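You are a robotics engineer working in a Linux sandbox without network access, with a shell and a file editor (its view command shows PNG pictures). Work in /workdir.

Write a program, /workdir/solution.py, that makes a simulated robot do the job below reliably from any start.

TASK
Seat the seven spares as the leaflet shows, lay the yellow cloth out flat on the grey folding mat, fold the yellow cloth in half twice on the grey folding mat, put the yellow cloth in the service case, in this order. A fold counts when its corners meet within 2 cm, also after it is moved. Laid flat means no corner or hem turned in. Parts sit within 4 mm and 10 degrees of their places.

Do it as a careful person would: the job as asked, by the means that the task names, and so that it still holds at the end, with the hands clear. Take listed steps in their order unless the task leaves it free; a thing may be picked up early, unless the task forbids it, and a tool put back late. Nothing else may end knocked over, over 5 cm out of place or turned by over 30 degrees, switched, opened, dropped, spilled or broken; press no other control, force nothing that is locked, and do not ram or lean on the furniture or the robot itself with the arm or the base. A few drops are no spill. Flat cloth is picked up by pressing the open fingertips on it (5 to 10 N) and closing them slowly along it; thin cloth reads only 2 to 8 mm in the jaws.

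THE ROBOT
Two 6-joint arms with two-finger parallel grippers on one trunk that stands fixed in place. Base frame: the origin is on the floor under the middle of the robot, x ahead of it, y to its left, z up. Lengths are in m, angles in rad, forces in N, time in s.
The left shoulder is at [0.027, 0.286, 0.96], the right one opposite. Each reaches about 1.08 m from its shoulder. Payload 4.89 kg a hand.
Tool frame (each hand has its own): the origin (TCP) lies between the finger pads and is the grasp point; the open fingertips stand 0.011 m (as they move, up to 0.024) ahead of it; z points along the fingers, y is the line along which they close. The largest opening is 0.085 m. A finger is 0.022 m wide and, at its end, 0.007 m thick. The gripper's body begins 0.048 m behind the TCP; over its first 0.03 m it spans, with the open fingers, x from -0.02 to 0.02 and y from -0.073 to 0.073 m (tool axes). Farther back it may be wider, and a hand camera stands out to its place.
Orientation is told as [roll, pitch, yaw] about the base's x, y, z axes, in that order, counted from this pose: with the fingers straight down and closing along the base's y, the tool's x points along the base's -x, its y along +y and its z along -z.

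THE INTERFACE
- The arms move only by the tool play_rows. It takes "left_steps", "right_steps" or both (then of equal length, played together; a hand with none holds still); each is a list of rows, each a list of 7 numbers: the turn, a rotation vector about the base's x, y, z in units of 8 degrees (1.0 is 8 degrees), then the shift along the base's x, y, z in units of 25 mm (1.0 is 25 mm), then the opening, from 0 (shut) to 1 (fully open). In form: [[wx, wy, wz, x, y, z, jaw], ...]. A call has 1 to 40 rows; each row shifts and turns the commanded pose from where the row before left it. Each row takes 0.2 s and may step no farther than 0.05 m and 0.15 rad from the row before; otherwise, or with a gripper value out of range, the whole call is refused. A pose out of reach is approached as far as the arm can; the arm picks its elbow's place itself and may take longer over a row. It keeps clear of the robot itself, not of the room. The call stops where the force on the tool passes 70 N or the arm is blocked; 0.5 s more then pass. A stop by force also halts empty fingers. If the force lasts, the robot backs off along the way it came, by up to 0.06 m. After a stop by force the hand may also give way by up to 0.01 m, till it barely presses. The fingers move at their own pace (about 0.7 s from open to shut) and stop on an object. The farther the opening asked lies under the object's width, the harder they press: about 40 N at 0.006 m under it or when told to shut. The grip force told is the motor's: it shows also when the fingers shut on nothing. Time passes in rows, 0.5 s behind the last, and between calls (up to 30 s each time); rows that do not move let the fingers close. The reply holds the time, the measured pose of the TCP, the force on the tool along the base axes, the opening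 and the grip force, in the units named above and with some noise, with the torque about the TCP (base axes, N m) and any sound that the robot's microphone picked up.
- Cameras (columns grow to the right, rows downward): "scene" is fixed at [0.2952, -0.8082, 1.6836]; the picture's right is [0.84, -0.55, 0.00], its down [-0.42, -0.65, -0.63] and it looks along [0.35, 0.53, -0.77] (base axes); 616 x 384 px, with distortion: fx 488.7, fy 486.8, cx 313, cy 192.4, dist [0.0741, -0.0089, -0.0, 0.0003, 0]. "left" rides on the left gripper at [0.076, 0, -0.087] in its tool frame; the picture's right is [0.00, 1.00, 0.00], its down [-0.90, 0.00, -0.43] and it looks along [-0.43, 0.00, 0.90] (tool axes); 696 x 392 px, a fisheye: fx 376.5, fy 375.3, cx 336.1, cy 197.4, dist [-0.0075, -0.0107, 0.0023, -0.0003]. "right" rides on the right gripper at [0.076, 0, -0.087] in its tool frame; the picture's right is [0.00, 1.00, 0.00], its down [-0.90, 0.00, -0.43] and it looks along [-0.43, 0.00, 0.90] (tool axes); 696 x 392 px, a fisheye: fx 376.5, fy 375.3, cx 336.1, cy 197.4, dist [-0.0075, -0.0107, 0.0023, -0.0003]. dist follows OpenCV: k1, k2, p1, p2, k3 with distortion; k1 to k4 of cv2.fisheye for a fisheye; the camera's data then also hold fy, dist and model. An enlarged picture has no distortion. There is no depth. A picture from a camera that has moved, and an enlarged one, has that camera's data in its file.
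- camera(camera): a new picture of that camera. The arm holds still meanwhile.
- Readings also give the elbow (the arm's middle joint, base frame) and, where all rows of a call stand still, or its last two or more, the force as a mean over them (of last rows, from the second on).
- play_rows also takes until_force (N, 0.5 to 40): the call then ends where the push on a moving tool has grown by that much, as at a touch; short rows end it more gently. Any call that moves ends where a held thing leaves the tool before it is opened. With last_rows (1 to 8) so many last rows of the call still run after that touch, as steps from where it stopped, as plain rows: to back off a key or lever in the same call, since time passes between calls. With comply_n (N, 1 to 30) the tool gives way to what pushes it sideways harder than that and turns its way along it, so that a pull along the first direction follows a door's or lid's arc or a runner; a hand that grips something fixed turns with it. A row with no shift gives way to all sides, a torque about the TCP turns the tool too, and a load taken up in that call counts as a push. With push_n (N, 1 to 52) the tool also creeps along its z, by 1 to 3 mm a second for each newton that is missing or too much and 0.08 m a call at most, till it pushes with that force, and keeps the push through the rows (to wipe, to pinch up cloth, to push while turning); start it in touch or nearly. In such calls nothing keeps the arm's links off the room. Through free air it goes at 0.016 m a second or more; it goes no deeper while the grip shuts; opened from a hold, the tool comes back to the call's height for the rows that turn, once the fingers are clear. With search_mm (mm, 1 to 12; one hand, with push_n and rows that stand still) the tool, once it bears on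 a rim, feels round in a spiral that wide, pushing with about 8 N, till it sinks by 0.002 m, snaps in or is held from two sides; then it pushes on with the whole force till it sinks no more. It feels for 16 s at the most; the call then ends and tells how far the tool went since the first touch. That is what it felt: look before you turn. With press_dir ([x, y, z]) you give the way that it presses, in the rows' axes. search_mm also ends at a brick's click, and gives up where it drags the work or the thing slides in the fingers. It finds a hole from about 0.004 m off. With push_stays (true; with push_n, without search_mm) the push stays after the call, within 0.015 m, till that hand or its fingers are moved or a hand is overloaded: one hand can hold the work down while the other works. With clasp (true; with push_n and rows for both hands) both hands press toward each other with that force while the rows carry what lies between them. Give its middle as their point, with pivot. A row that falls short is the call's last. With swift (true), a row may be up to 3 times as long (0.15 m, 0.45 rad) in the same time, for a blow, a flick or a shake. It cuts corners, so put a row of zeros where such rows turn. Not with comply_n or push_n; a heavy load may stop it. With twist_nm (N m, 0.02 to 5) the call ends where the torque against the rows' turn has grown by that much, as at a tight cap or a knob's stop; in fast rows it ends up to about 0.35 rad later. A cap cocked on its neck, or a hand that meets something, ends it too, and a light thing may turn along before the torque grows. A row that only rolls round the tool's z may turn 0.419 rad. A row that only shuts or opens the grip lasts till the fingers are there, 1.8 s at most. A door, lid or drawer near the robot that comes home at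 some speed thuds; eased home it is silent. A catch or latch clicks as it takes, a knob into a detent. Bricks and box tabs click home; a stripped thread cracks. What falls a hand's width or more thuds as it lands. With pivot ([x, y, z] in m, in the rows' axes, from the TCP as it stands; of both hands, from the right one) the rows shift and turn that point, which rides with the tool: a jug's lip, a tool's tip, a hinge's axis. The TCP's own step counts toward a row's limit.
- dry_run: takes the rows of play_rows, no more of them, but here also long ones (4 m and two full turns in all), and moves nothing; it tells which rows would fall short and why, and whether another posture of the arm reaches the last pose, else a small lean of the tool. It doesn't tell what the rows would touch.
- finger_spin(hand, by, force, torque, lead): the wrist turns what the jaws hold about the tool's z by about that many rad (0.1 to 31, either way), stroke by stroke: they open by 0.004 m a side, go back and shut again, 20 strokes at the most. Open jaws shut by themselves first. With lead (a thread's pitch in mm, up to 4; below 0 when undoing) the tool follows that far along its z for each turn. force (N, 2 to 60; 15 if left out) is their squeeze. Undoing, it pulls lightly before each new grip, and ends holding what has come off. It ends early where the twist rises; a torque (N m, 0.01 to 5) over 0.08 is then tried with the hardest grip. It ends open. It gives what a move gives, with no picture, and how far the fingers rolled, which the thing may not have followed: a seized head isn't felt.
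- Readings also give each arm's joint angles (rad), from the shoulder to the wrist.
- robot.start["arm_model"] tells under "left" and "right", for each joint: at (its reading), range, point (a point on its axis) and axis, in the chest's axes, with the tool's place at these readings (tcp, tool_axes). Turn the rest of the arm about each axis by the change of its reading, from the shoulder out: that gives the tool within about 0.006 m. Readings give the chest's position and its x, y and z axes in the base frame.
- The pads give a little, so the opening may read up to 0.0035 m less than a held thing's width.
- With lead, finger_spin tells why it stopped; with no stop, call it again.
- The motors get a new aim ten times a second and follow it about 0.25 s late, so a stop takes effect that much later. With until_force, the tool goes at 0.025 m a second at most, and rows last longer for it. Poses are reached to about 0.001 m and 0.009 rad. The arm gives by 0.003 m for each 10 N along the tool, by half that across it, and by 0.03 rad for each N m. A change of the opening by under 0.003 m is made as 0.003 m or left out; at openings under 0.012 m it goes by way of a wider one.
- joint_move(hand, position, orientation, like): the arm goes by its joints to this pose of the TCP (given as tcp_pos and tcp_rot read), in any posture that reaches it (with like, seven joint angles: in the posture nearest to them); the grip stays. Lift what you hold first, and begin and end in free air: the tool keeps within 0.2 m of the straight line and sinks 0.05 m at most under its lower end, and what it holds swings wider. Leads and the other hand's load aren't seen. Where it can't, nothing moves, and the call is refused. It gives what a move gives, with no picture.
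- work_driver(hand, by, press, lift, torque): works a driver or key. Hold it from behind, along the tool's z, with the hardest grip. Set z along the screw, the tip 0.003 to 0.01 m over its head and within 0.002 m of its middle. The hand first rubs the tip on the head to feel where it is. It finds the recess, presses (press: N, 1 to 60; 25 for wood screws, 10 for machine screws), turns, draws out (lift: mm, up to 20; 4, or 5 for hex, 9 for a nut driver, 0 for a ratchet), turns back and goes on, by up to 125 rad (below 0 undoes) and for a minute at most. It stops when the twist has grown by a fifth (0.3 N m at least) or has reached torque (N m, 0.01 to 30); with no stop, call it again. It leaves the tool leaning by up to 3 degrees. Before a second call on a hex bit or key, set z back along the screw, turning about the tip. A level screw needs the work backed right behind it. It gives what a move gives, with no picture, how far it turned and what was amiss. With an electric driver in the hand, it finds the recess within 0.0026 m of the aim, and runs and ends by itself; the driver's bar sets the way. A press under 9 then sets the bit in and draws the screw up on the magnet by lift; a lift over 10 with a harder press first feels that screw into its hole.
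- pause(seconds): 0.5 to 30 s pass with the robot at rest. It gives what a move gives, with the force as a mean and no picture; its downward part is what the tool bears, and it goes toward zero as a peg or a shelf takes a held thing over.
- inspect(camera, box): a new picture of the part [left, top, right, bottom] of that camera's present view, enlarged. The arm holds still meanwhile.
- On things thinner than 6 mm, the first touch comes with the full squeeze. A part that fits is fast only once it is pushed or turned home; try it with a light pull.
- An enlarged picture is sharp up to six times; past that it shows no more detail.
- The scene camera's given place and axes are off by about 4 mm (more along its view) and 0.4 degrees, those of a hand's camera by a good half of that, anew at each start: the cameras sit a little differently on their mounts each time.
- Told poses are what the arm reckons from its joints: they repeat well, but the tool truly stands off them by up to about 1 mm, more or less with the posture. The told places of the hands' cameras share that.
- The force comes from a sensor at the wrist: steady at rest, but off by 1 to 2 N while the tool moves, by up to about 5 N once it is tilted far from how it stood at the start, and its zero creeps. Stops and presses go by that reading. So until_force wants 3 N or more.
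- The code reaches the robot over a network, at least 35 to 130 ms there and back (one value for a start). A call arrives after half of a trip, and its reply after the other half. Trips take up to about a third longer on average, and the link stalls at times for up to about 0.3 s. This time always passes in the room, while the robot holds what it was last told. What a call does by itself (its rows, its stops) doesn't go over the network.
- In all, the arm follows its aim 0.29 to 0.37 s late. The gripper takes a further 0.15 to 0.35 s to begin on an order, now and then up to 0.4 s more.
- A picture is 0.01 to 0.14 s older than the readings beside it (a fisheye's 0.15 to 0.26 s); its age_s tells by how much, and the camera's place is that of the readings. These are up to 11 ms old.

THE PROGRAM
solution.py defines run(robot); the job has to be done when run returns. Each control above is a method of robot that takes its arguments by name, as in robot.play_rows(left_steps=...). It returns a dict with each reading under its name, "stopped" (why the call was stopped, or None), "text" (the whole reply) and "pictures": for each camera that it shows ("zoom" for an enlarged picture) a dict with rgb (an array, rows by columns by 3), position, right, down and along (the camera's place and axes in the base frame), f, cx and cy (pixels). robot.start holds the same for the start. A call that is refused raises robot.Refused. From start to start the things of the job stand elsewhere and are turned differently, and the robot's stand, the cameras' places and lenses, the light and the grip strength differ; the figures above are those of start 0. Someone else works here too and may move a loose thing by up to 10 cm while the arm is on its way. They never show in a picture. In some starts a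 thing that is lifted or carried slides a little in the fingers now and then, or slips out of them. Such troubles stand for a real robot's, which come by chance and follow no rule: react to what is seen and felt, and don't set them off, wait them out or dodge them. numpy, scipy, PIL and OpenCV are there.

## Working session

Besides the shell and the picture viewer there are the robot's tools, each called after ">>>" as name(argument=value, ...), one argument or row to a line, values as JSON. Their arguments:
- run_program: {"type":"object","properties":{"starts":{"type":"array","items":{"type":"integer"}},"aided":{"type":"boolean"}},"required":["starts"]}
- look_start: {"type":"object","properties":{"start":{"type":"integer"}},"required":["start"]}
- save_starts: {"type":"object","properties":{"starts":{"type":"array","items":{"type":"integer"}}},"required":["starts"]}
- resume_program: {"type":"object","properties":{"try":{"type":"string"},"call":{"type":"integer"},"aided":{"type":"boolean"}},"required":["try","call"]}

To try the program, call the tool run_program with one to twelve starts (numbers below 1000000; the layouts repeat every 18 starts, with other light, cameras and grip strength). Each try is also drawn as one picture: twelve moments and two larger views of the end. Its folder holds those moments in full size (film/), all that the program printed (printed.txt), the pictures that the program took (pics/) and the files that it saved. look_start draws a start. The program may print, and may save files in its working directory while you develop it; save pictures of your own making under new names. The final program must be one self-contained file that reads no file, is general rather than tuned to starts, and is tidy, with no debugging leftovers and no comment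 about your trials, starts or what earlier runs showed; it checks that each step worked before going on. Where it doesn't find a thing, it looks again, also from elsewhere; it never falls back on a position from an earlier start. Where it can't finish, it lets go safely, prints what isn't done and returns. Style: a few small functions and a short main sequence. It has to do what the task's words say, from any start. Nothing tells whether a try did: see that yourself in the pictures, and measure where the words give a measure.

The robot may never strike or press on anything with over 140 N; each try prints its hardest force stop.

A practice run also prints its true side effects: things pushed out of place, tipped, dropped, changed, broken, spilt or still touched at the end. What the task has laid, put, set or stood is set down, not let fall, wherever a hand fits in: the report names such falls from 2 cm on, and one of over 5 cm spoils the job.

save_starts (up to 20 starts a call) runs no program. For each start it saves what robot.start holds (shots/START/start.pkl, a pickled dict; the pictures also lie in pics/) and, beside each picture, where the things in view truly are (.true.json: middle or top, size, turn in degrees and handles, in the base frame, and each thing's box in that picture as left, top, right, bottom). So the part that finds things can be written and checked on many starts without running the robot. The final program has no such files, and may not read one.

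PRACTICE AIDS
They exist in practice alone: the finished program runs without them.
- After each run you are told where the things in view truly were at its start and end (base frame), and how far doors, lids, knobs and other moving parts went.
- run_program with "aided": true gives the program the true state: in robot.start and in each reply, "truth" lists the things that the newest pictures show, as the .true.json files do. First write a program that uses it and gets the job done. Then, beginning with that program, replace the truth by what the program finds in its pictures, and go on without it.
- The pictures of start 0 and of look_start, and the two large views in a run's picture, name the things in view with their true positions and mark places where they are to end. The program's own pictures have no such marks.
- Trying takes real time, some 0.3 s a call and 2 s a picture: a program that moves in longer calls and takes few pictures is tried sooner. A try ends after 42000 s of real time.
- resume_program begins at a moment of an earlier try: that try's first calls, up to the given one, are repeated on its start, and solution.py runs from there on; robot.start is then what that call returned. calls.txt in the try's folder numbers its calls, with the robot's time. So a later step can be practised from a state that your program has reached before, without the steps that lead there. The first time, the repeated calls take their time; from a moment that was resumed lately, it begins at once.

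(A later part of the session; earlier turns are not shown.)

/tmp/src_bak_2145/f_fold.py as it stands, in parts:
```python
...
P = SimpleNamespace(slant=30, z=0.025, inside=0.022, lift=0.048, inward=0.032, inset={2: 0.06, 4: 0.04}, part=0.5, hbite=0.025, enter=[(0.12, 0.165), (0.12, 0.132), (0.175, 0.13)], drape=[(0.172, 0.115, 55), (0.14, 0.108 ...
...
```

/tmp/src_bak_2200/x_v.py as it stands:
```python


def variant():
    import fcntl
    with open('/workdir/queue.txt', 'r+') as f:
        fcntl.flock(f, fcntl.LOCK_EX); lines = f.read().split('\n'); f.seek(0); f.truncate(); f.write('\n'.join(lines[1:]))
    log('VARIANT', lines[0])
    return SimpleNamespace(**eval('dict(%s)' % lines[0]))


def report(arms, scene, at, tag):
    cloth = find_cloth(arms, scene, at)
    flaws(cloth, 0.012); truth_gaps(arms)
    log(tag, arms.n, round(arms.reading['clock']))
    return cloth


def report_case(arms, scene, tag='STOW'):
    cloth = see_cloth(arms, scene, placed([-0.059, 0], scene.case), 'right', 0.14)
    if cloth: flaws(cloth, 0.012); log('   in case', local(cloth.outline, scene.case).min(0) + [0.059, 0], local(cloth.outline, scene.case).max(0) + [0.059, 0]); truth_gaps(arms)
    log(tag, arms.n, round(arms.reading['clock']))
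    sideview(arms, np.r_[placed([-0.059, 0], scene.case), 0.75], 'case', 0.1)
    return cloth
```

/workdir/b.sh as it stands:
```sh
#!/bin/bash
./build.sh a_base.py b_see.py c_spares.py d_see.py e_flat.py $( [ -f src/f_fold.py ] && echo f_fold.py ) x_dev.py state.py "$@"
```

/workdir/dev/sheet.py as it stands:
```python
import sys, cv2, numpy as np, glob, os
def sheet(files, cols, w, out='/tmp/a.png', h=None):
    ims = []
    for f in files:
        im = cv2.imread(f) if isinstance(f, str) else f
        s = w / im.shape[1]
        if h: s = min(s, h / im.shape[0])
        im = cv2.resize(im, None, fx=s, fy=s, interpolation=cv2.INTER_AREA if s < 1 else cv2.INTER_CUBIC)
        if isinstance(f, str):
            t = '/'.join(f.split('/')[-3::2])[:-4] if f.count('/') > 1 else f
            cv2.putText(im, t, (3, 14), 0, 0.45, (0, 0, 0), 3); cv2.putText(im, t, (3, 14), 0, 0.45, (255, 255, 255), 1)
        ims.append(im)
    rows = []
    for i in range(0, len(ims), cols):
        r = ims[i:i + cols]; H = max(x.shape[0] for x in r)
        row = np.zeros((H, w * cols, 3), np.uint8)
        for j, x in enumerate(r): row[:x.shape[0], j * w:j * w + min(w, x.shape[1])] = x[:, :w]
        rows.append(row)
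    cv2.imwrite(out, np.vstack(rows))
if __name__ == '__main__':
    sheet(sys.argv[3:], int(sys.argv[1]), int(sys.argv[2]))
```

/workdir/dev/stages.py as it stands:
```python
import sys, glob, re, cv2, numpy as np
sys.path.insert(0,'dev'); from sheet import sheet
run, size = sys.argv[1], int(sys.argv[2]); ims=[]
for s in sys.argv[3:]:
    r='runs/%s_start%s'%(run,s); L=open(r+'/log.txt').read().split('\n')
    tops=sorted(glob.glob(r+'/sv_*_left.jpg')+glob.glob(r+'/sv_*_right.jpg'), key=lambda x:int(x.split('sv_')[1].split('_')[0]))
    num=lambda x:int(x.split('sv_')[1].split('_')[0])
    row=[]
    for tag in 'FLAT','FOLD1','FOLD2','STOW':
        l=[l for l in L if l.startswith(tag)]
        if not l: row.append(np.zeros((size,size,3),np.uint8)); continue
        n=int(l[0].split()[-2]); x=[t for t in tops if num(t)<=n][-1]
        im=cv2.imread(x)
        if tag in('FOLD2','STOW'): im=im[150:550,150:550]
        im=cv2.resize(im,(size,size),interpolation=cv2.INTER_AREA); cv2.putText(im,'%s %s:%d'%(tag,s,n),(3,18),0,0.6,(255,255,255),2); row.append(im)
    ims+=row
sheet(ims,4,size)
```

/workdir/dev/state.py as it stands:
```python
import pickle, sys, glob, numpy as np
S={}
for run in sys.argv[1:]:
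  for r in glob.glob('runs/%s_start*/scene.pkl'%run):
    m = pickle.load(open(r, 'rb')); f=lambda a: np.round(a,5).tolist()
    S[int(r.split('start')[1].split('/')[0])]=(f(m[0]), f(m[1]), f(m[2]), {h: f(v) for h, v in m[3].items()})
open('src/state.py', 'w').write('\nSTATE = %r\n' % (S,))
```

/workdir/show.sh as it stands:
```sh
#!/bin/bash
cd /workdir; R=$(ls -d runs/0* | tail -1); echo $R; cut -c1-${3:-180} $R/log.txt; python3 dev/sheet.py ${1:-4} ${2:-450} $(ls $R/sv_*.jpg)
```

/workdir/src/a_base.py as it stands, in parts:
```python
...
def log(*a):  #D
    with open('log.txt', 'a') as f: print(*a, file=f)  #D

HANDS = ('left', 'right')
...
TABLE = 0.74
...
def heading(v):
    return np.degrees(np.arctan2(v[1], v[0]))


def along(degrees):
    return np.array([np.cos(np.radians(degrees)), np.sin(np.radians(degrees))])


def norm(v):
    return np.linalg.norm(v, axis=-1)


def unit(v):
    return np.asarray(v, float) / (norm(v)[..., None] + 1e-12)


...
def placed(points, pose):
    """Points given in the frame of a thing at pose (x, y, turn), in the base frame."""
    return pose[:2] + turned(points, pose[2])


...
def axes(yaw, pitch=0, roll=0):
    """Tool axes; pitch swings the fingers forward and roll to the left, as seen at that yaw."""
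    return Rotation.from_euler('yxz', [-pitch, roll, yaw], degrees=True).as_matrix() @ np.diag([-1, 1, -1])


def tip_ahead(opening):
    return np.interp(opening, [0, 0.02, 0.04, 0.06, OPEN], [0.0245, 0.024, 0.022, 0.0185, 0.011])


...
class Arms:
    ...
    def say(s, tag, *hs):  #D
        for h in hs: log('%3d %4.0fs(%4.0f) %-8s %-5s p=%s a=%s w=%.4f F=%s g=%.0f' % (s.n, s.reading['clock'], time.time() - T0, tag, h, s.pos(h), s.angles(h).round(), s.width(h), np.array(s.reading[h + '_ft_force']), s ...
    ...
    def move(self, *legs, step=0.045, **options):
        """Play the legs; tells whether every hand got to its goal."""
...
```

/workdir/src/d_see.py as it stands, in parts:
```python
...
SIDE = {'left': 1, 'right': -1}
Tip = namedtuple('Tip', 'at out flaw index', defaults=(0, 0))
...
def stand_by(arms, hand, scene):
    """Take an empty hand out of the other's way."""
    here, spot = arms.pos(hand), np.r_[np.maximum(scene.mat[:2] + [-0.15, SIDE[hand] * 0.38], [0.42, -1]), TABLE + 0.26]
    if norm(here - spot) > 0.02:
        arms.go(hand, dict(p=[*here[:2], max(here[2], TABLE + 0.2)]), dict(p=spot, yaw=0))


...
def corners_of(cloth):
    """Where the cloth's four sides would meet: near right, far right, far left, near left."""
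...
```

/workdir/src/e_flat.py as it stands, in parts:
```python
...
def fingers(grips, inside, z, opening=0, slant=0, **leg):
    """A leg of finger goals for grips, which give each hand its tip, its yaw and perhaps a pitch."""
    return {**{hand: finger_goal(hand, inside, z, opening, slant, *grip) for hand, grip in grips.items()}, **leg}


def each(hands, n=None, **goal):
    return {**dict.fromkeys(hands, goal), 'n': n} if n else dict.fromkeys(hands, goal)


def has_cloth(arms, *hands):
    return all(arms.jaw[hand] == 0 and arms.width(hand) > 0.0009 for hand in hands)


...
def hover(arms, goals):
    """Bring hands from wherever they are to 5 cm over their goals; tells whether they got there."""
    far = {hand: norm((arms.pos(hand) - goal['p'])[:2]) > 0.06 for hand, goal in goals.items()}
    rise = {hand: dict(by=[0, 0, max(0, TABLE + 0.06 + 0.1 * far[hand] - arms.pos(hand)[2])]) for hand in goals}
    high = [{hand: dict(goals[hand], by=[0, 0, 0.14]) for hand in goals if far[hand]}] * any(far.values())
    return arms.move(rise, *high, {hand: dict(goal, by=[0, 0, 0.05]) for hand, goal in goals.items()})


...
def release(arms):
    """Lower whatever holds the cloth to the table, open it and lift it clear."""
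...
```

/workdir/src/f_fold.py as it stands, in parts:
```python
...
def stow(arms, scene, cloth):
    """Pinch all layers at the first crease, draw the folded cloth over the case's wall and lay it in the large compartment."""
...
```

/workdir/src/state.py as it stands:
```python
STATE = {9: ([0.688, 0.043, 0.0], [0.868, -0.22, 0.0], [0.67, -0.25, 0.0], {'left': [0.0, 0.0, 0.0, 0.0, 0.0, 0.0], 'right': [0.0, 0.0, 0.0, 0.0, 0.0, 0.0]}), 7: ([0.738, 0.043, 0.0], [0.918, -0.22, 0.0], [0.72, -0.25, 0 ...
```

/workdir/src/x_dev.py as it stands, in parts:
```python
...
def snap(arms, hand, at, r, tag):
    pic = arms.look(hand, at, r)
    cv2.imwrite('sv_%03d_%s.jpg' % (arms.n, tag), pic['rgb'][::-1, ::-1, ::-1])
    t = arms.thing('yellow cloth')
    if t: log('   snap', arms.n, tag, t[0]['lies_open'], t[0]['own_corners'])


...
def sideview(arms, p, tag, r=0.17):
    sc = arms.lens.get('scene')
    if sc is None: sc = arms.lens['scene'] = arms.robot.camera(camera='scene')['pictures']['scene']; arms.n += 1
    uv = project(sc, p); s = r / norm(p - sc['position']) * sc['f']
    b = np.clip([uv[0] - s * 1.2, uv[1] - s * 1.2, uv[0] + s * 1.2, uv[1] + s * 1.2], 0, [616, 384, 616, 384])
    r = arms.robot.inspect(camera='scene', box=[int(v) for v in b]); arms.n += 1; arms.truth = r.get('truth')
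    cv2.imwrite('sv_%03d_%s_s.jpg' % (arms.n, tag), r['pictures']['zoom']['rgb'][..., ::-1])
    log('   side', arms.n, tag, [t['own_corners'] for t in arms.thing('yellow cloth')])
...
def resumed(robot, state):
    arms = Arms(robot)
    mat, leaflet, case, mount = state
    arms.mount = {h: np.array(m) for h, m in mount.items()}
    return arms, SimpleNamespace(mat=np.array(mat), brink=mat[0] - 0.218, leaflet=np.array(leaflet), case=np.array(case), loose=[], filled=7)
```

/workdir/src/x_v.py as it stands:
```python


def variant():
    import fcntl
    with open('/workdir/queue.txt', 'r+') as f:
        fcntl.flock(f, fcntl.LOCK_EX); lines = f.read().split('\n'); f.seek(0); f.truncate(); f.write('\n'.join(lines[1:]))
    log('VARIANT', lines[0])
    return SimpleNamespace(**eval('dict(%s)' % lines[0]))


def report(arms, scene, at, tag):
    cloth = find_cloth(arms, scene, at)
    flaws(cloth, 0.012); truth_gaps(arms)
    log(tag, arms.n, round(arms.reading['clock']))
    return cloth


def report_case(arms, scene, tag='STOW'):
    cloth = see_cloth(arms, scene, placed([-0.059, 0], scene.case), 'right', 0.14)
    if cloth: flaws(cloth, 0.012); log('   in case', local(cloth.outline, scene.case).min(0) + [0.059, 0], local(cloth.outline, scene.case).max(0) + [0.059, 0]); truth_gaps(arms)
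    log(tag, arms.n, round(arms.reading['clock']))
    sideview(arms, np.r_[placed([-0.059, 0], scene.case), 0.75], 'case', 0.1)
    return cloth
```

```bash
cd /workdir; grep -hE "SHORT (150|151|98|99|144) |STOPPED" runs/098_start{56,68,86,57,79,73}/log.txt | cut -c1-420; for s in 57 58 61 79; do echo "== $s"; sed -n '/^FOLD1/,$p' runs/098_start$s/log.txt | grep -vE "^   (cloth|case|side|flaws)" | cut -c1-200; done
```

```text
  SHORT 150 left [  0.3839   0.2486   0.7568 -90.       0.      32.0091   0.05  ] [0.3882 0.2484 0.8218] [-90.0738  -0.1304  28.4759] ["left hand out of reach, approached as far as the arm can: row 5 (row 5: the arm would meet the robot's body; short by 0.004 m and 0.07 rad)", "left joints allow a turn about the tool's z of: [1.571, -4.363]", "right joints allow a turn about the tool's z of: [3.665, -2.269]"]
  SHORT 150 right [  0.3839   0.0566   0.7568  90.       0.     -32.0091   0.05  ] [0.3833 0.057  0.8211] [ 90.0763   0.2026 -31.9709] ["left hand out of reach, approached as far as the arm can: row 5 (row 5: the arm would meet the robot's body; short by 0.004 m and 0.07 rad)", "left joints allow a turn about the tool's z of: [1.571, -4.363]", "right joints allow a turn about the tool's z of: [3.665, -2.269]"]
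  SHORT 151 left [  0.3839   0.2486   0.8408 -90.       0.      32.0091   0.05  ] [0.3882 0.2484 0.8218] [-90.0117   0.      28.476 ] ["left hand out of reach, approached as far as the arm can: row 1 (row 1: the arm would meet the robot's body; short by 0.022 m and 0.017 rad)", "left joints allow a turn about the tool's z of: [1.571, -4.363]", "right joints allow a turn about the tool's z of: [3.665, -2.269]"]
  SHORT 151 right [  0.3839   0.0566   0.8408  90.       0.     -32.0091   0.05  ] [0.3845 0.0568 0.7993] [ 90.112    0.1351 -31.971 ] ["left hand out of reach, approached as far as the arm can: row 1 (row 1: the arm would meet the robot's body; short by 0.022 m and 0.017 rad)", "left joints allow a turn about the tool's z of: [1.571, -4.363]", "right joints allow a turn about the tool's z of: [3.665, -2.269]"]
  STOPPED 184 stopped in row 2 (right hand): the held thing left the tool; the commanded pose is now the measured one
  STOPPED 289 stopped in row 2 (left hand): the held thing left the tool; the commanded pose is now the measured one
  SHORT 98 left [  0.4272   0.2989   0.7534 -90.       0.      44.8505   0.05  ] [0.4348 0.2994 0.8193] [-89.9767  -0.1395  34.7785] ["left hand out of reach, approached as far as the arm can: row 6 (row 6: the arm would meet the robot's body; short by 0.006 m and 0.122 rad)", "left joints allow a turn about the tool's z of: [1.396, -4.538]", "right joints allow a turn about the tool's z of: [3.84, -2.269]"]
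  SHORT 98 right [  0.4272   0.1069   0.7534  90.       0.     -44.8505   0.05  ] [0.427  0.107  0.8187] [ 90.1263  -0.     -44.8626] ["left hand out of reach, approached as far as the arm can: row 6 (row 6: the arm would meet the robot's body; short by 0.006 m and 0.122 rad)", "left joints allow a turn about the tool's z of: [1.396, -4.538]", "right joints allow a turn about the tool's z of: [3.84, -2.269]"]
  SHORT 99 left [  0.4272   0.2989   0.8374 -90.       0.      44.8505   0.05  ] [0.4348 0.2994 0.819 ] [-89.9767  -0.1395  34.7785] ["left hand out of reach, approached as far as the arm can: row 1 (row 1: the arm would meet the robot's body; short by 0.022 m and 0.052 rad)", "left joints allow a turn about the tool's z of: [1.396, -4.538]", "right joints allow a turn about the tool's z of: [3.84, -2.269]"]
  SHORT 99 right [  0.4272   0.1069   0.8374  90.       0.     -44.8505   0.05  ] [0.428  0.1066 0.796 ] [ 90.2402  -0.3237 -44.9194] ["left hand out of reach, approached as far as the arm can: row 1 (row 1: the arm would meet the robot's body; short by 0.022 m and 0.052 rad)", "left joints allow a turn about the tool's z of: [1.396, -4.538]", "right joints allow a turn about the tool's z of: [3.84, -2.269]"]
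  STOPPED 335 stopped in row 2 (left hand): the held thing left the tool; the commanded pose is now the measured one
  STOPPED 342 stopped in row 2 (left hand): the held thing left the tool; the commanded pose is now the measured one
  STOPPED 65 stopped in row 2 (left hand): the held thing left the tool; the commanded pose is now the measured one
  SHORT 144 left [  0.4268   0.2789   0.7534 -90.       0.      44.7301   0.05  ] [0.4315 0.2792 0.8186] [-90.162   -0.1476  39.0756] ["left hand out of reach, approached as far as the arm can: row 6 (row 6: the arm would meet the robot's body; short by 0.005 m and 0.105 rad)", "left joints allow a turn about the tool's z of: [1.396, -4.538]", "right joints allow a turn about the tool's z of: [3.84, -2.269]"]
  SHORT 144 right [  0.4268   0.0869   0.7534  90.       0.     -44.7301   0.05  ] [0.4267 0.087  0.8179] [ 90.1263   0.     -44.5188] ["left hand out of reach, approached as far as the arm can: row 6 (row 6: the arm would meet the robot's body; short by 0.005 m and 0.105 rad)", "left joints allow a turn about the tool's z of: [1.396, -4.538]", "right joints allow a turn about the tool's z of: [3.84, -2.269]"]
  STOPPED 181 stopped in row 2 (right hand): the held thing left the tool; the commanded pose is now the measured one
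  STOPPED 242 stopped in row 2 (left hand): the held thing left the tool; the commanded pose is now the measured one
  STOPPED 251 stopped in row 2 (left hand): the held thing left the tool; the commanded pose is now the measured one
  STOPPED 292 stopped in row 3 (left hand): the held thing left the tool; the commanded pose is now the measured one
  STOPPED 137 stopped in row 3 (right hand): the held thing left the tool; the commanded pose is now the measured one
  STOPPED 234 stopped in row 3 (right hand): the held thing left the tool; the commanded pose is now the measured one
  STOPPED 236 stopped in row 9 (left hand): the held thing left the tool; the commanded pose is now the measured one
  STOPPED 301 stopped in row 3 (right hand): the held thing left the tool; the commanded pose is now the measured one
== 57
FOLD1 1 208 405
   GAPS [272, 272, 5, 2, 272, 272] 2d [272, 272, 1, 2, 272, 272] z [4. 1. 6. 5.] 0.53
   edge left [0.]
218  421s( 773) slid     left  p=[0.7661 0.0983 0.7664] a=[-180.   -0.    0.] w=0.0424 F=[ 1.9 -0.6  3.2] g=1
   edge left [0.4]
221  425s( 787) slid     left  p=[0.7652 0.0984 0.7664] a=[-180.   -0.   -0.] w=0.0424 F=[ 1.  -1.   3.9] g=1
   edge left [0.]
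224  428s( 799) rocked   left  p=[0.7748 0.0986 0.7676] a=[-180.   23.   -0.] w=0.0424 F=[-1.4 -0.2  5.9] g=1
   snap 226 on 0.53 [[0.777, 0.233, 0.747], [0.777, -0.039, 0.743], [0.778, -0.037, 0.747], [0.775, 0.231, 0.748]]
228  440s( 834) hems     left  p=[0.7742 0.0999 0.7833] a=[-179.   23.    0.] w=0.0021 F=[-1.2 -0.4 -1.2] g=38
   behind 0.39
   GAPS [243, 228, 17, 2, 227, 244] 2d [243, 228, 17, 2, 227, 243] z [4. 0. 4. 5.] 0.48
  STOPPED 234 stopped in row 3 (right hand): the held thing left the tool; the commanded pose is now the measured one
  SHORT 234 right [ 0.646   0.0978  0.7877  0.3286 15.     -0.      0.    ] [0.6465 0.0978 0.7795] [ 0.5157 15.1261  0.    ] ["right joints allow a turn about the tool's z of: [2.443, -3.491]", 'stopp
234  454s( 882) gathered right p=[0.6465 0.0978 0.7795] a=[ 1. 15.  0.] w=0.0000 F=[-0.2  0.  -0.4] g=31
238  465s( 920) gathered right p=[0.6458 0.0977 0.7836] a=[ 0. 15. -0.] w=0.0023 F=[ 0.6 -0.3 -0.9] g=38
239  467s( 937) up       left  p=[0.7719 0.0986 0.9175] a=[-180.   21.   -0.] w=0.0021 F=[-1.2 -0.5 -1. ] g=38
239  467s( 937) up       right p=[0.6492 0.0977 0.9183] a=[ 0. 15.  0.] w=0.0023 F=[ 0.4  0.1 -0.4] g=38
242  478s( 991) draped   left  p=[0.6391 0.1609 0.7789] a=[-90.  23.  45.] w=0.0021 F=[1.7 0.4 0.6] g=38
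242  478s( 991) draped   right p=[0.6392 0.0372 0.7786] a=[ 90.  15. -44.] w=0.0023 F=[ 0.4  1.6 -0.3] g=38
   SHAPE [-7.3  1.6 10.2  1. ] fill 1.006
FOLD2 2 247 492
   GAPS [30, 12, 29, 9, 6, 38] 2d [30, 11, 27, 9, 3, 38] z [3. 0. 8. 4.] 0.26
   edge right [0.8]
260  511s(1030) shut     right p=[0.7174 0.0611 0.7679] a=[-1.  0. 17.] w=0.0080 F=[-2.4 -2.8  4.8] g=32
261  512s(1033) pinch    right p=[0.7174 0.0619 0.7759] a=[-1.  0. 17.] w=0.0080 F=[-0.8  0.4 -0.5] g=32
264  522s(1074) stowed   right p=[ 0.7136 -0.2404  0.7823] a=[-0.  0. -0.] w=0.0023 F=[-0.3 -0.3  0. ] g=11
STOW None 268 529
   GAPS [149, 144, 13, 7, 141, 153] 2d [149, 144, 12, 6, 141, 153] z [2. 2. 6. 4.] 0.34
not done the cloth could not be folded and stowed
== 58
FOLD1 1 172 322
   GAPS [4, 5, 277, 276, 280, 273] 2d [3, 4, 277, 276, 280, 273] z [0. 2. 1. 0.] 0.5
   edge left [0.8]
182  337s( 673) slid     left  p=[0.7191 0.0146 0.7666] a=[-179.    0.    0.] w=0.0424 F=[2.1 0.8 3.7] g=1
   edge left [0.]
185  341s( 685) slid     left  p=[0.719  0.0141 0.7665] a=[-180.   -0.    0.] w=0.0424 F=[0.7 1.1 4.2] g=1
   edge left [0.4]
188  345s( 696) rocked   left  p=[0.7278 0.0139 0.768 ] a=[-180.   23.   -0.] w=0.0429 F=[-1.3  0.1  5. ] g=1
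   snap 190 on 0.51 [[0.73, -0.127, 0.743], [0.728, -0.121, 0.745], [0.726, 0.151, 0.744], [0.727, 0.149, 0.743]]
192  356s( 731) hems     left  p=[0.7296 0.0133 0.7844] a=[-179.   23.    0.] w=0.0023 F=[-0.6  0.2 -1.5] g=27
   behind 0.50
   GAPS [9, 7, 236, 252, 245, 243] 2d [9, 7, 236, 252, 245, 243] z [0. 2. 0. 0.] 0.47
198  369s( 768) gathered right p=[0.5999 0.013  0.7849] a=[ 0. 15. -0.] w=0.0029 F=[0.  0.8 0. ] g=27
199  372s( 779) up       left  p=[0.7264 0.014  0.9174] a=[-180.   23.   -0.] w=0.0023 F=[-1.  -0.4 -1. ] g=27
199  372s( 779) up       right p=[0.6042 0.0123 0.9181] a=[ 1. 15.  0.] w=0.0029 F=[ 0.   0.5 -0.1] g=27
202  381s( 822) draped   left  p=[0.5907 0.0766 0.7789] a=[-90.  23.  45.] w=0.0023 F=[2.7 1.1 1.6] g=27
202  381s( 822) draped   right p=[ 0.5906 -0.0462  0.779 ] a=[ 90.  15. -45.] w=0.0029 F=[-0.6  3.5 -0.2] g=27
FOLD2 None 207 396
   GAPS [119, 114, 2, 24, 117, 115] 2d [118, 114, 2, 21, 116, 115] z [12.  1.  0.  0.] 0.32
   edge right []
STOW None 223 418
   GAPS [119, 114, 2, 24, 117, 115] 2d [118, 114, 2, 21, 116, 115] z [12.  1.  0.  0.] 0.32
not done the cloth could not be folded and stowed
== 61
FOLD1 1 165 314
   GAPS [2, 2, 274, 275, 273, 276] 2d [1, 2, 274, 275, 273, 276] z [2. 0. 0. 1.] 0.51
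   edge left [1.6]
175  330s( 675) slid     left  p=[0.7171 0.0642 0.767 ] a=[-180.   -0.    0.] w=0.0422 F=[ 2.3 -0.5  3.3] g=1
   edge left [0.4]
178  334s( 691) slid     left  p=[0.7161 0.0644 0.7667] a=[-180.   -0.    0.] w=0.0422 F=[1.3 0.2 4.5] g=0
   edge left [-0.4]
181  338s( 705) rocked   left  p=[0.7259 0.0659 0.7678] a=[-180.   23.   -0.] w=0.0422 F=[-0.6 -0.1  4.6] g=0
   snap 183 on 0.51 [[0.729, -0.07, 0.745], [0.728, -0.073, 0.743], [0.727, 0.201, 0.743], [0.728, 0.201, 0.744]]
185  352s( 746) hems     left  p=[0.726  0.0662 0.7844] a=[-180.   23.   -0.] w=0.0033 F=[ 0.1  0.5 -1.1] g=30
   behind 0.06
   GAPS [2, 5, 242, 236, 241, 237] 2d [1, 5, 242, 236, 241, 237] z [2. 0. 0. 0.] 0.48
191  370s( 804) gathered right p=[0.5976 0.0643 0.7839] a=[-0. 15.  0.] w=0.0033 F=[ 0.5  0.4 -1.9] g=30
192  373s( 815) up       left  p=[0.7233 0.0649 0.917 ] a=[-180.   23.   -1.] w=0.0033 F=[ 0.6  0.5 -0.4] g=29
192  373s( 815) up       right p=[0.6007 0.0657 0.9182] a=[-0. 15. -0.] w=0.0033 F=[ 0.5  0.7 -1.7] g=29
195  383s( 855) draped   left  p=[0.5894 0.1264 0.779 ] a=[-90.  23.  45.] w=0.0030 F=[ 1.9  0.5 -2.2] g=30
195  383s( 855) draped   right p=[0.5886 0.0028 0.7795] a=[ 90.  15. -45.] w=0.0030 F=[ 1.6  0.3 -1.1] g=29
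   SHAPE [ 1.6 -2.3  5.  -2. ] fill 0.999
FOLD2 2 203 400
   GAPS [4, 16, 3, 13, 5, 16] 2d [4, 16, 2, 12, 4, 15] z [7. 6. 4. 1.] 0.27
   edge right [1.2]
216  420s( 907) shut     right p=[0.6607 0.0239 0.7676] a=[-1.  0. 17.] w=0.0096 F=[ 0.3 -2.   5.6] g=28
217  421s( 912) pinch    right p=[0.6594 0.0243 0.7736] a=[-1.  0. 17.] w=0.0096 F=[-0.1 -0.3 -0.8] g=28
220  431s( 955) stowed   right p=[ 0.6668 -0.2961  0.7782] a=[0. 0. 0.] w=0.0096 F=[-0.1 -0.5 -0.1] g=28
   SHAPE [  1.9   2.4   5.9 -12.7] fill 0.990
STOW None 224 438
   GAPS [5, 21, 3, 21, 5, 20] 2d [5, 21, 2, 21, 4, 20] z [8. 7. 5. 4.] 0.27
not done the cloth could not be folded and stowed
== 79
FOLD1 1 217 420
   GAPS [2, 5, 272, 276, 272, 276] 2d [1, 4, 272, 276, 272, 276] z [7. 5. 0. 2.] 0.5
   edge left [-0.4]
227  436s( 893) slid     left  p=[0.7188 0.067  0.7662] a=[-180.    0.    0.] w=0.0422 F=[ 2.4 -0.3  4.5] g=0
   edge left [0.]
230  439s( 908) slid     left  p=[0.7176 0.0665 0.7662] a=[-180.    0.    0.] w=0.0422 F=[0.4 0.5 4.9] g=0
   edge left [0.]
233  443s( 922) rocked   left  p=[0.7269 0.0662 0.7673] a=[-180.   23.   -0.] w=0.0425 F=[-0.3  0.4  4.9] g=1
   snap 235 on 0.5 [[0.73, -0.072, 0.75], [0.729, -0.074, 0.749], [0.728, 0.198, 0.743], [0.728, 0.2, 0.745]]
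  STOPPED 236 stopped in row 9 (left hand): the held thing left the tool; the commanded pose is now the measured one
238  454s( 964) hems     left  p=[0.7276 0.0662 0.7844] a=[-180.   23.    0.] w=0.0037 F=[-0.3  0.3 -0.5] g=7
   behind 0.01
   GAPS [3, 4, 221, 226, 223, 224] 2d [2, 3, 221, 226, 223, 224] z [3. 1. 0. 3.] 0.46
244  468s(1016) gathered right p=[0.5999 0.066  0.7846] a=[ 0. 15.  0.] w=0.0033 F=[-0.3  0.8 -0.2] g=23
245  470s(1026) up       left  p=[0.7253 0.0665 0.9178] a=[-180.   23.    0.] w=0.0037 F=[ 0.  0. -1.] g=7
245  470s(1026) up       right p=[0.6026 0.0662 0.9187] a=[ 0. 15. -0.] w=0.0033 F=[0.  1.2 0.4] g=23
248  480s(1069) draped   left  p=[0.5906 0.1268 0.7786] a=[-90.  23.  45.] w=0.0037 F=[0.9 1.3 0. ] g=7
248  480s(1069) draped   right p=[0.5897 0.0049 0.7792] a=[ 90.  15. -45.] w=0.0030 F=[-1.2  2.   0.9] g=23
   SHAPE [ 7.2 23.1  2.8 -1.1] fill 1.082
FOLD2 None 256 497
   GAPS [7, 13, 24, 16, 18, 23] 2d [7, 8, 24, 15, 17, 22] z [ 7.  7. 11.  0.] 0.28
   edge right [0.4]
269  520s(1129) shut     right p=[0.668  0.0223 0.7687] a=[-5.  0. 17.] w=0.0081 F=[-1.2 -2.8  6.4] g=11
270  521s(1133) pinch    right p=[0.6668 0.0237 0.7757] a=[-5.  0. 17.] w=0.0052 F=[-0.6  0.8  0.3] g=4
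273  530s(1162) stowed   right p=[ 0.6623 -0.2876  0.7788] a=[-0. -0. -0.] w=0.0048 F=[-0.3  0.6  1.7] g=4
   SHAPE [-3.9 20.2  8.5 -2.3] fill 1.053
STOW None 277 537
   GAPS [3, 14, 31, 38, 32, 36] 2d [2, 7, 30, 38, 31, 36] z [ 9.  7. 14.  2.] 0.28
not done the cloth could not be folded and stowed
```

```bash
cd /workdir; python3 dev/stages.py 098 400 57 58 59 61 67 79; python3 -c "
import cv2; im=cv2.imread('/tmp/a.png'); h=im.shape[0]//2
import numpy as np; cv2.imwrite('/tmp/a.png', cv2.resize(np.hstack([im[:h],im[h:]]),None,fx=0.62,fy=0.62,interpolation=cv2.INTER_AREA))"
```

```text
(no output)
```

View /tmp/a.png

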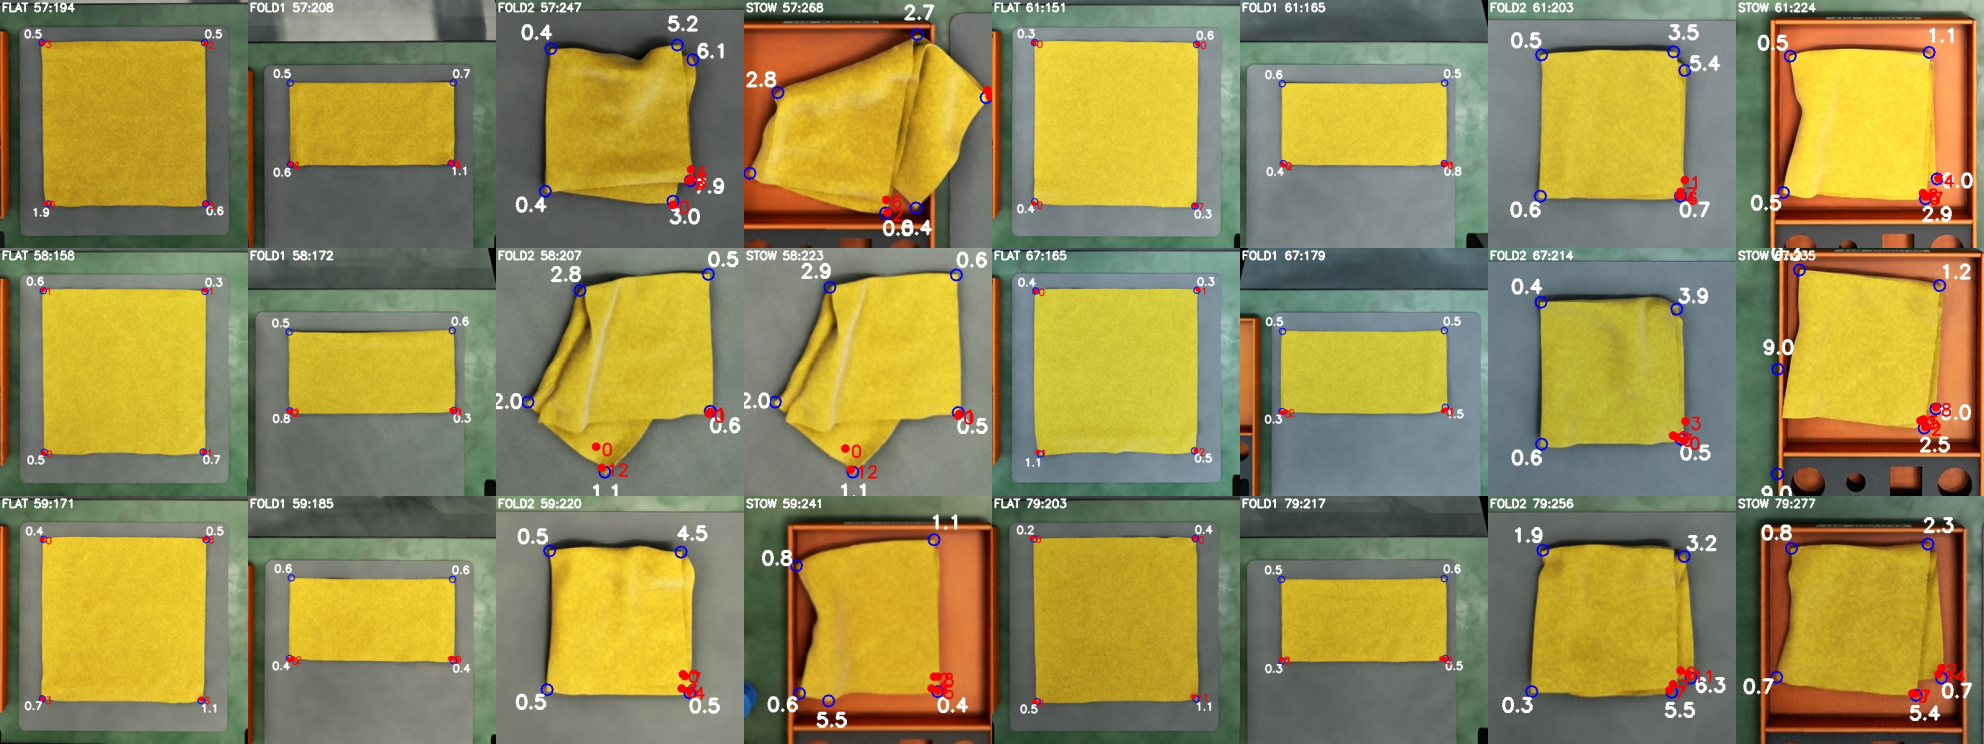

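```bash
cd /workdir; python3 dev/state.py 096 098; cat > src/x_g.py <<'E'


def shove(arms, hand, start, goal, opening=0.07, push=6, z=0.006):
    def at(part, z, **leg):
        pose = start + part * (goal - start)
        return fingers({hand: (Tip(pose[:2], along(pose[2] + 90)), pose[2])}, -opening / 2, z, opening, **leg)

    if not hover(arms, at(0, z)):
        return False
    arms.move(at(0, z + 0.012, step=0.02), at(0, z, n=3))
    count = int(max(norm((goal - start)[:2]) / 0.012, abs(goal[2] - start[2]) / 4)) + 3
    arms.move(each([hand], 4), at(1, z, n=count), each([hand], 2), push_n=push)
    arms.say('shoved', hand)
    arms.move(each([hand], 3, by=[0, 0, 0.06]))
    return True


def pair_grip(x, z, y, slant, spread, splay, **goal):
    return {hand: dict(p=[x, y + side * spread, TABLE + z] - tip_ahead(0) * axes(-90 * side, splay, slant * side)[:, 2],
                       yaw=-90 * side, tilt=(splay, slant * side), **goal) for hand, side in SIDE.items()}


def scoop(arms, scene, y, slant, spread, splay):
    def at(x, z, n=None, **goal):
        return dict(pair_grip(scene.brink + x - 0.00015 * splay, z + 0.001, y, slant, spread, splay, **goal), n=n)

    hover(arms, {h: dict(g, by=[0, 0, 0]) for h, g in pair_grip(scene.brink - 0.025, 0.0, y, slant, spread, splay, w=0.05).items()})
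    if arms.move(at(-0.025, -0.004, w=0.05), step=0.025):
        arms.move(at(0.003, -0.002, w=0.05), step=0.012, until_force=8)
        arms.move(at(0.003, 0, 3, w=0.03), each(HANDS, 2), at(0, 0.005, 5, w=0.012), at(-0.001, 0.0065, 1), each(HANDS, w=0), each(HANDS, 2))
        arms.say('faces', *HANDS)
        for h, s in SIDE.items(): snap(arms, h, np.r_[scene.brink, y + s * spread, 0.75], 0.05, 'faces')
        return has_cloth(arms, *HANDS)


def fold_over(arms, scene, y, slant, spread, splay, far):
    def at(x, z, slant, **goal):
        return pair_grip(x, z, y, slant, spread, splay, **goal)

    b, end = scene.brink, far - P.short
    c = (b + end) / 2
    arms.move(at(b + 0.012, 0.035, slant), at(b + 0.05, 0.08, slant * 0.6), at(c, P.top, slant * 0.2), step=0.012)
    arms.say('top', *HANDS); sideview(arms, np.r_[c, y, 0.78], 'top', 0.15)
    arms.move(at(c + 0.055, 0.075, 0), at(end - 0.02, 0.04, -P.lean / 2), at(end, P.low, -P.lean), step=0.012)
    arms.say('over', *HANDS); sideview(arms, np.r_[c + 0.06, y, 0.76], 'over', 0.12)
    for h, s in SIDE.items(): snap(arms, h, np.r_[end, y + s * spread, 0.75], 0.05, 'over')
    arms.move(each(HANDS, w=0.06), each(HANDS, 3), each(HANDS, 3, by=[0, 0, 0.05]))
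E
cat > src/m_g1.py <<'E'


def run(robot):
    try:
        vars(P).update(dict(op='rf', hang=0.02, face=45, push=6, splay=20, short=0.023, top=0.1, lean=0, low=0.016, Y=-0.07), **vars(variant()))
        arms, scene = resumed(robot, STATE[P.s])
        cloth = report(arms, scene, placed([-0.07, 0], scene.mat), 'START')
        if 'r' in P.op:
            nr, fr, fl, nl = corners_of(cloth)
            d = unit(fr + fl - nr - nl)
            start = np.r_[(nr + nl) / 2 + 0.009 * d, heading(d)]
            goal = np.array([scene.brink - P.hang + 0.1385, scene.mat[1] + P.Y + 0.009, 90])
            stand_by(arms, 'left', scene)
            shove(arms, 'right', start, goal, push=P.push)
            cloth = report(arms, scene, goal[:2] + [0, 0.07], 'SHOVED')
            sideview(arms, np.r_[goal[:2] + [0, 0.07], 0.75], 'sh', 0.17)
        if 'f' in P.op:
            nr, fr, fl, nl = corners_of(cloth); log('   corners', nr, fr, fl, nl)
            y, spread = (nr[1] + nl[1]) / 2, (nl[1] - nr[1]) / 2 - 0.014
            if scoop(arms, scene, y, P.face, spread, P.splay):
                fold_over(arms, scene, y, P.face, spread, P.splay, (fr[0] + fl[0]) / 2)
            release(arms)
            cloth = report(arms, scene, np.r_[scene.brink + 0.19, y], 'FOLD2')
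            sideview(arms, np.r_[scene.brink + 0.19, y, 0.75], 'f2', 0.1)
        if '3' in P.op:
            stow(arms, scene, cloth); release(arms); report_case(arms, scene)
    except Exception:
        import traceback; log(traceback.format_exc()); print('BUG')
E
./b.sh x_v.py x_g.py m_g1.py; echo "s=61, op='rf'" > queue.txt; grep -n "" runs/098_start61/calls.txt | sed -n '160,168p'
```

```text
1758 solution.py
160:160 299.4 s play_rows
161:161 304.2 s play_rows
162:162 308.6 s play_rows
163:163 313.3 s play_rows
164:164 314.4 s pause
165:165 314.6 s inspect
166:166 315.0 s inspect
167:167 316.1 s pause
168:168 316.2 s inspect
```

>>> resume_program(
  try="098_start61",
  call=165,
  aided=true,
)

```text
start 61: the program ran to its end; ended at 371 s after 31 calls; force stops 0; side effects: none; picture: runs/099_start61/film.png
truly, at the start (base frame, m): oil bottle middle [0.706, -0.586, 0.782], turned 12.0 degrees; grease pot middle [0.834, -0.428, 0.762], turned 146.0 degrees; filter cartridge middle [0.678, -0.408, 0.764], turned -180.0 degrees; spare relay middle [0.714, -0.457, 0.762], turned 127.0 degrees; shock absorber middle [0.579, -0.393, 0.77], turned -14.0 degrees; suction cup middle [0.63, -0.455, 0.761], turned 70.0 degrees; suction cup middle [0.784, -0.562, 0.761], turned -161.0 degrees; yellow cloth middle [0.682, 0.306, 0.756], its own corners [[0.669, 0.399, 0.741], [0.664, 0.311, 0.741], [0.666, 0.165, 0.743], [0.779, 0.339, 0.741]], 31% lying open; grey folding mat top [0.738, 0.043, 0.742], turned -90.0 degrees; case top [0.661, -0.25, 0.744], turned -90.0 degrees; service case middle [0.72, -0.25, 0.752], turned -90.0 degrees
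truly, at the end (base frame, m): oil bottle middle [0.706, -0.586, 0.782], turned 12.0 degrees; grease pot middle [0.834, -0.428, 0.762], turned 146.0 degrees; filter cartridge middle [0.678, -0.408, 0.764], turned -180.0 degrees; spare relay middle [0.714, -0.457, 0.762], turned 127.0 degrees; shock absorber middle [0.579, -0.393, 0.77], turned -14.0 degrees; suction cup middle [0.63, -0.455, 0.761], turned 70.0 degrees; suction cup middle [0.784, -0.562, 0.761], turned -161.0 degrees; yellow cloth middle [0.647, 0.026, 0.749], its own corners [[0.751, -0.07, 0.743], [0.729, -0.073, 0.743], [0.625, 0.17, 0.743], [0.61, 0.155, 0.745]], 41% lying open; grey folding mat top [0.738, 0.043, 0.742], turned -90.0 degrees; case top [0.661, -0.25, 0.744], turned -90.0 degrees; service case middle [0.72, -0.25, 0.752], turned -90.0 degrees
```

```bash
cd /workdir; sed -i 's#runs/0\*#runs/[01]*#' show.sh; ./show.sh 4 480 260
```

```text
runs/099_start61
VARIANT s=61, op='rf'
   cloth 5 left area 0.52 0.51 [[0.729, -0.072, 0.745], [0.728, -0.073, 0.743], [0.727, 0.201, 0.743], [0.728, 0.203, 0.744]]
   flaws [] sides [0.1378 0.2793 0.1376 0.2788] diag [0.312 0.311]
   GAPS [2, 2, 274, 275, 273, 276] 2d [1, 2, 274, 275, 273, 276] z [2. 0. 0. 1.] 0.51
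START 5 317
  9  332s( 512) shoved   right p=[ 0.638  -0.0157  0.7592] a=[90.  1.  1.] w=0.0710 F=[-2.1  4.3  7. ] g=3
   cloth 14 left area 0.41 0.41 [[0.751, -0.07, 0.743], [0.729, -0.073, 0.743], [0.625, 0.17, 0.743], [0.61, 0.155, 0.745]]
   flaws [([0.614, -0.048], -121, 50), ([0.756, -0.051], -36, 48), ([0.633, 0.179], 82, 37)] sides [0.1603 0.289  0.1508 0.1486] diag [0.22  0.291]
   GAPS [22, 21, 264, 266, 271, 257] 2d [22, 21, 264, 266, 271, 257] z [0. 0. 0. 2.] 0.41
SHOVED 14 341
   side 16 sh [[[0.751, -0.07, 0.743], [0.729, -0.073, 0.743], [0.625, 0.17, 0.743], [0.61, 0.155, 0.745]]]
   corners [ 0.6205 -0.0356] [ 0.7779 -0.0665] [0.6333 0.1838] [0.5254 0.0785]
 20  353s( 530) faces    left  p=[0.4997 0.0728 0.7641] a=[-90.  20.  45.] w=0.0000 F=[ 1.7  0.1 -2.3] g=24
 20  353s( 530) faces    right p=[ 0.4989 -0.0301  0.7638] a=[ 91.  19. -45.] w=0.0000 F=[ 1.4  0.6 -2.5] g=23
   snap 22 faces 0.41 [[0.751, -0.07, 0.743], [0.729, -0.073, 0.743], [0.625, 0.17, 0.743], [0.61, 0.155, 0.745]]
   snap 24 faces 0.41 [[0.751, -0.07, 0.743], [0.729, -0.073, 0.743], [0.625, 0.17, 0.743], [0.61, 0.155, 0.745]]
   cloth 30 left area 0.41 0.41 [[0.751, -0.07, 0.743], [0.729, -0.073, 0.743], [0.625, 0.17, 0.743], [0.61, 0.155, 0.745]]
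   flaws [([0.613, -0.048], -121, 50), ([0.756, -0.052], -36, 49), ([0.633, 0.178], 82, 37)] sides [0.1626 0.2907 0.1511 0.1478] diag [0.219 0.293]
   GAPS [22, 21, 264, 266, 271, 257] 2d [22, 21, 264, 266, 271, 257] z [0. 0. 0. 2.] 0.41
FOLD2 30 370
   side 31 f2 [[[0.751, -0.07, 0.743], [0.729, -0.073, 0.743], [0.625, 0.17, 0.743], [0.61, 0.155, 0.745]]]
```

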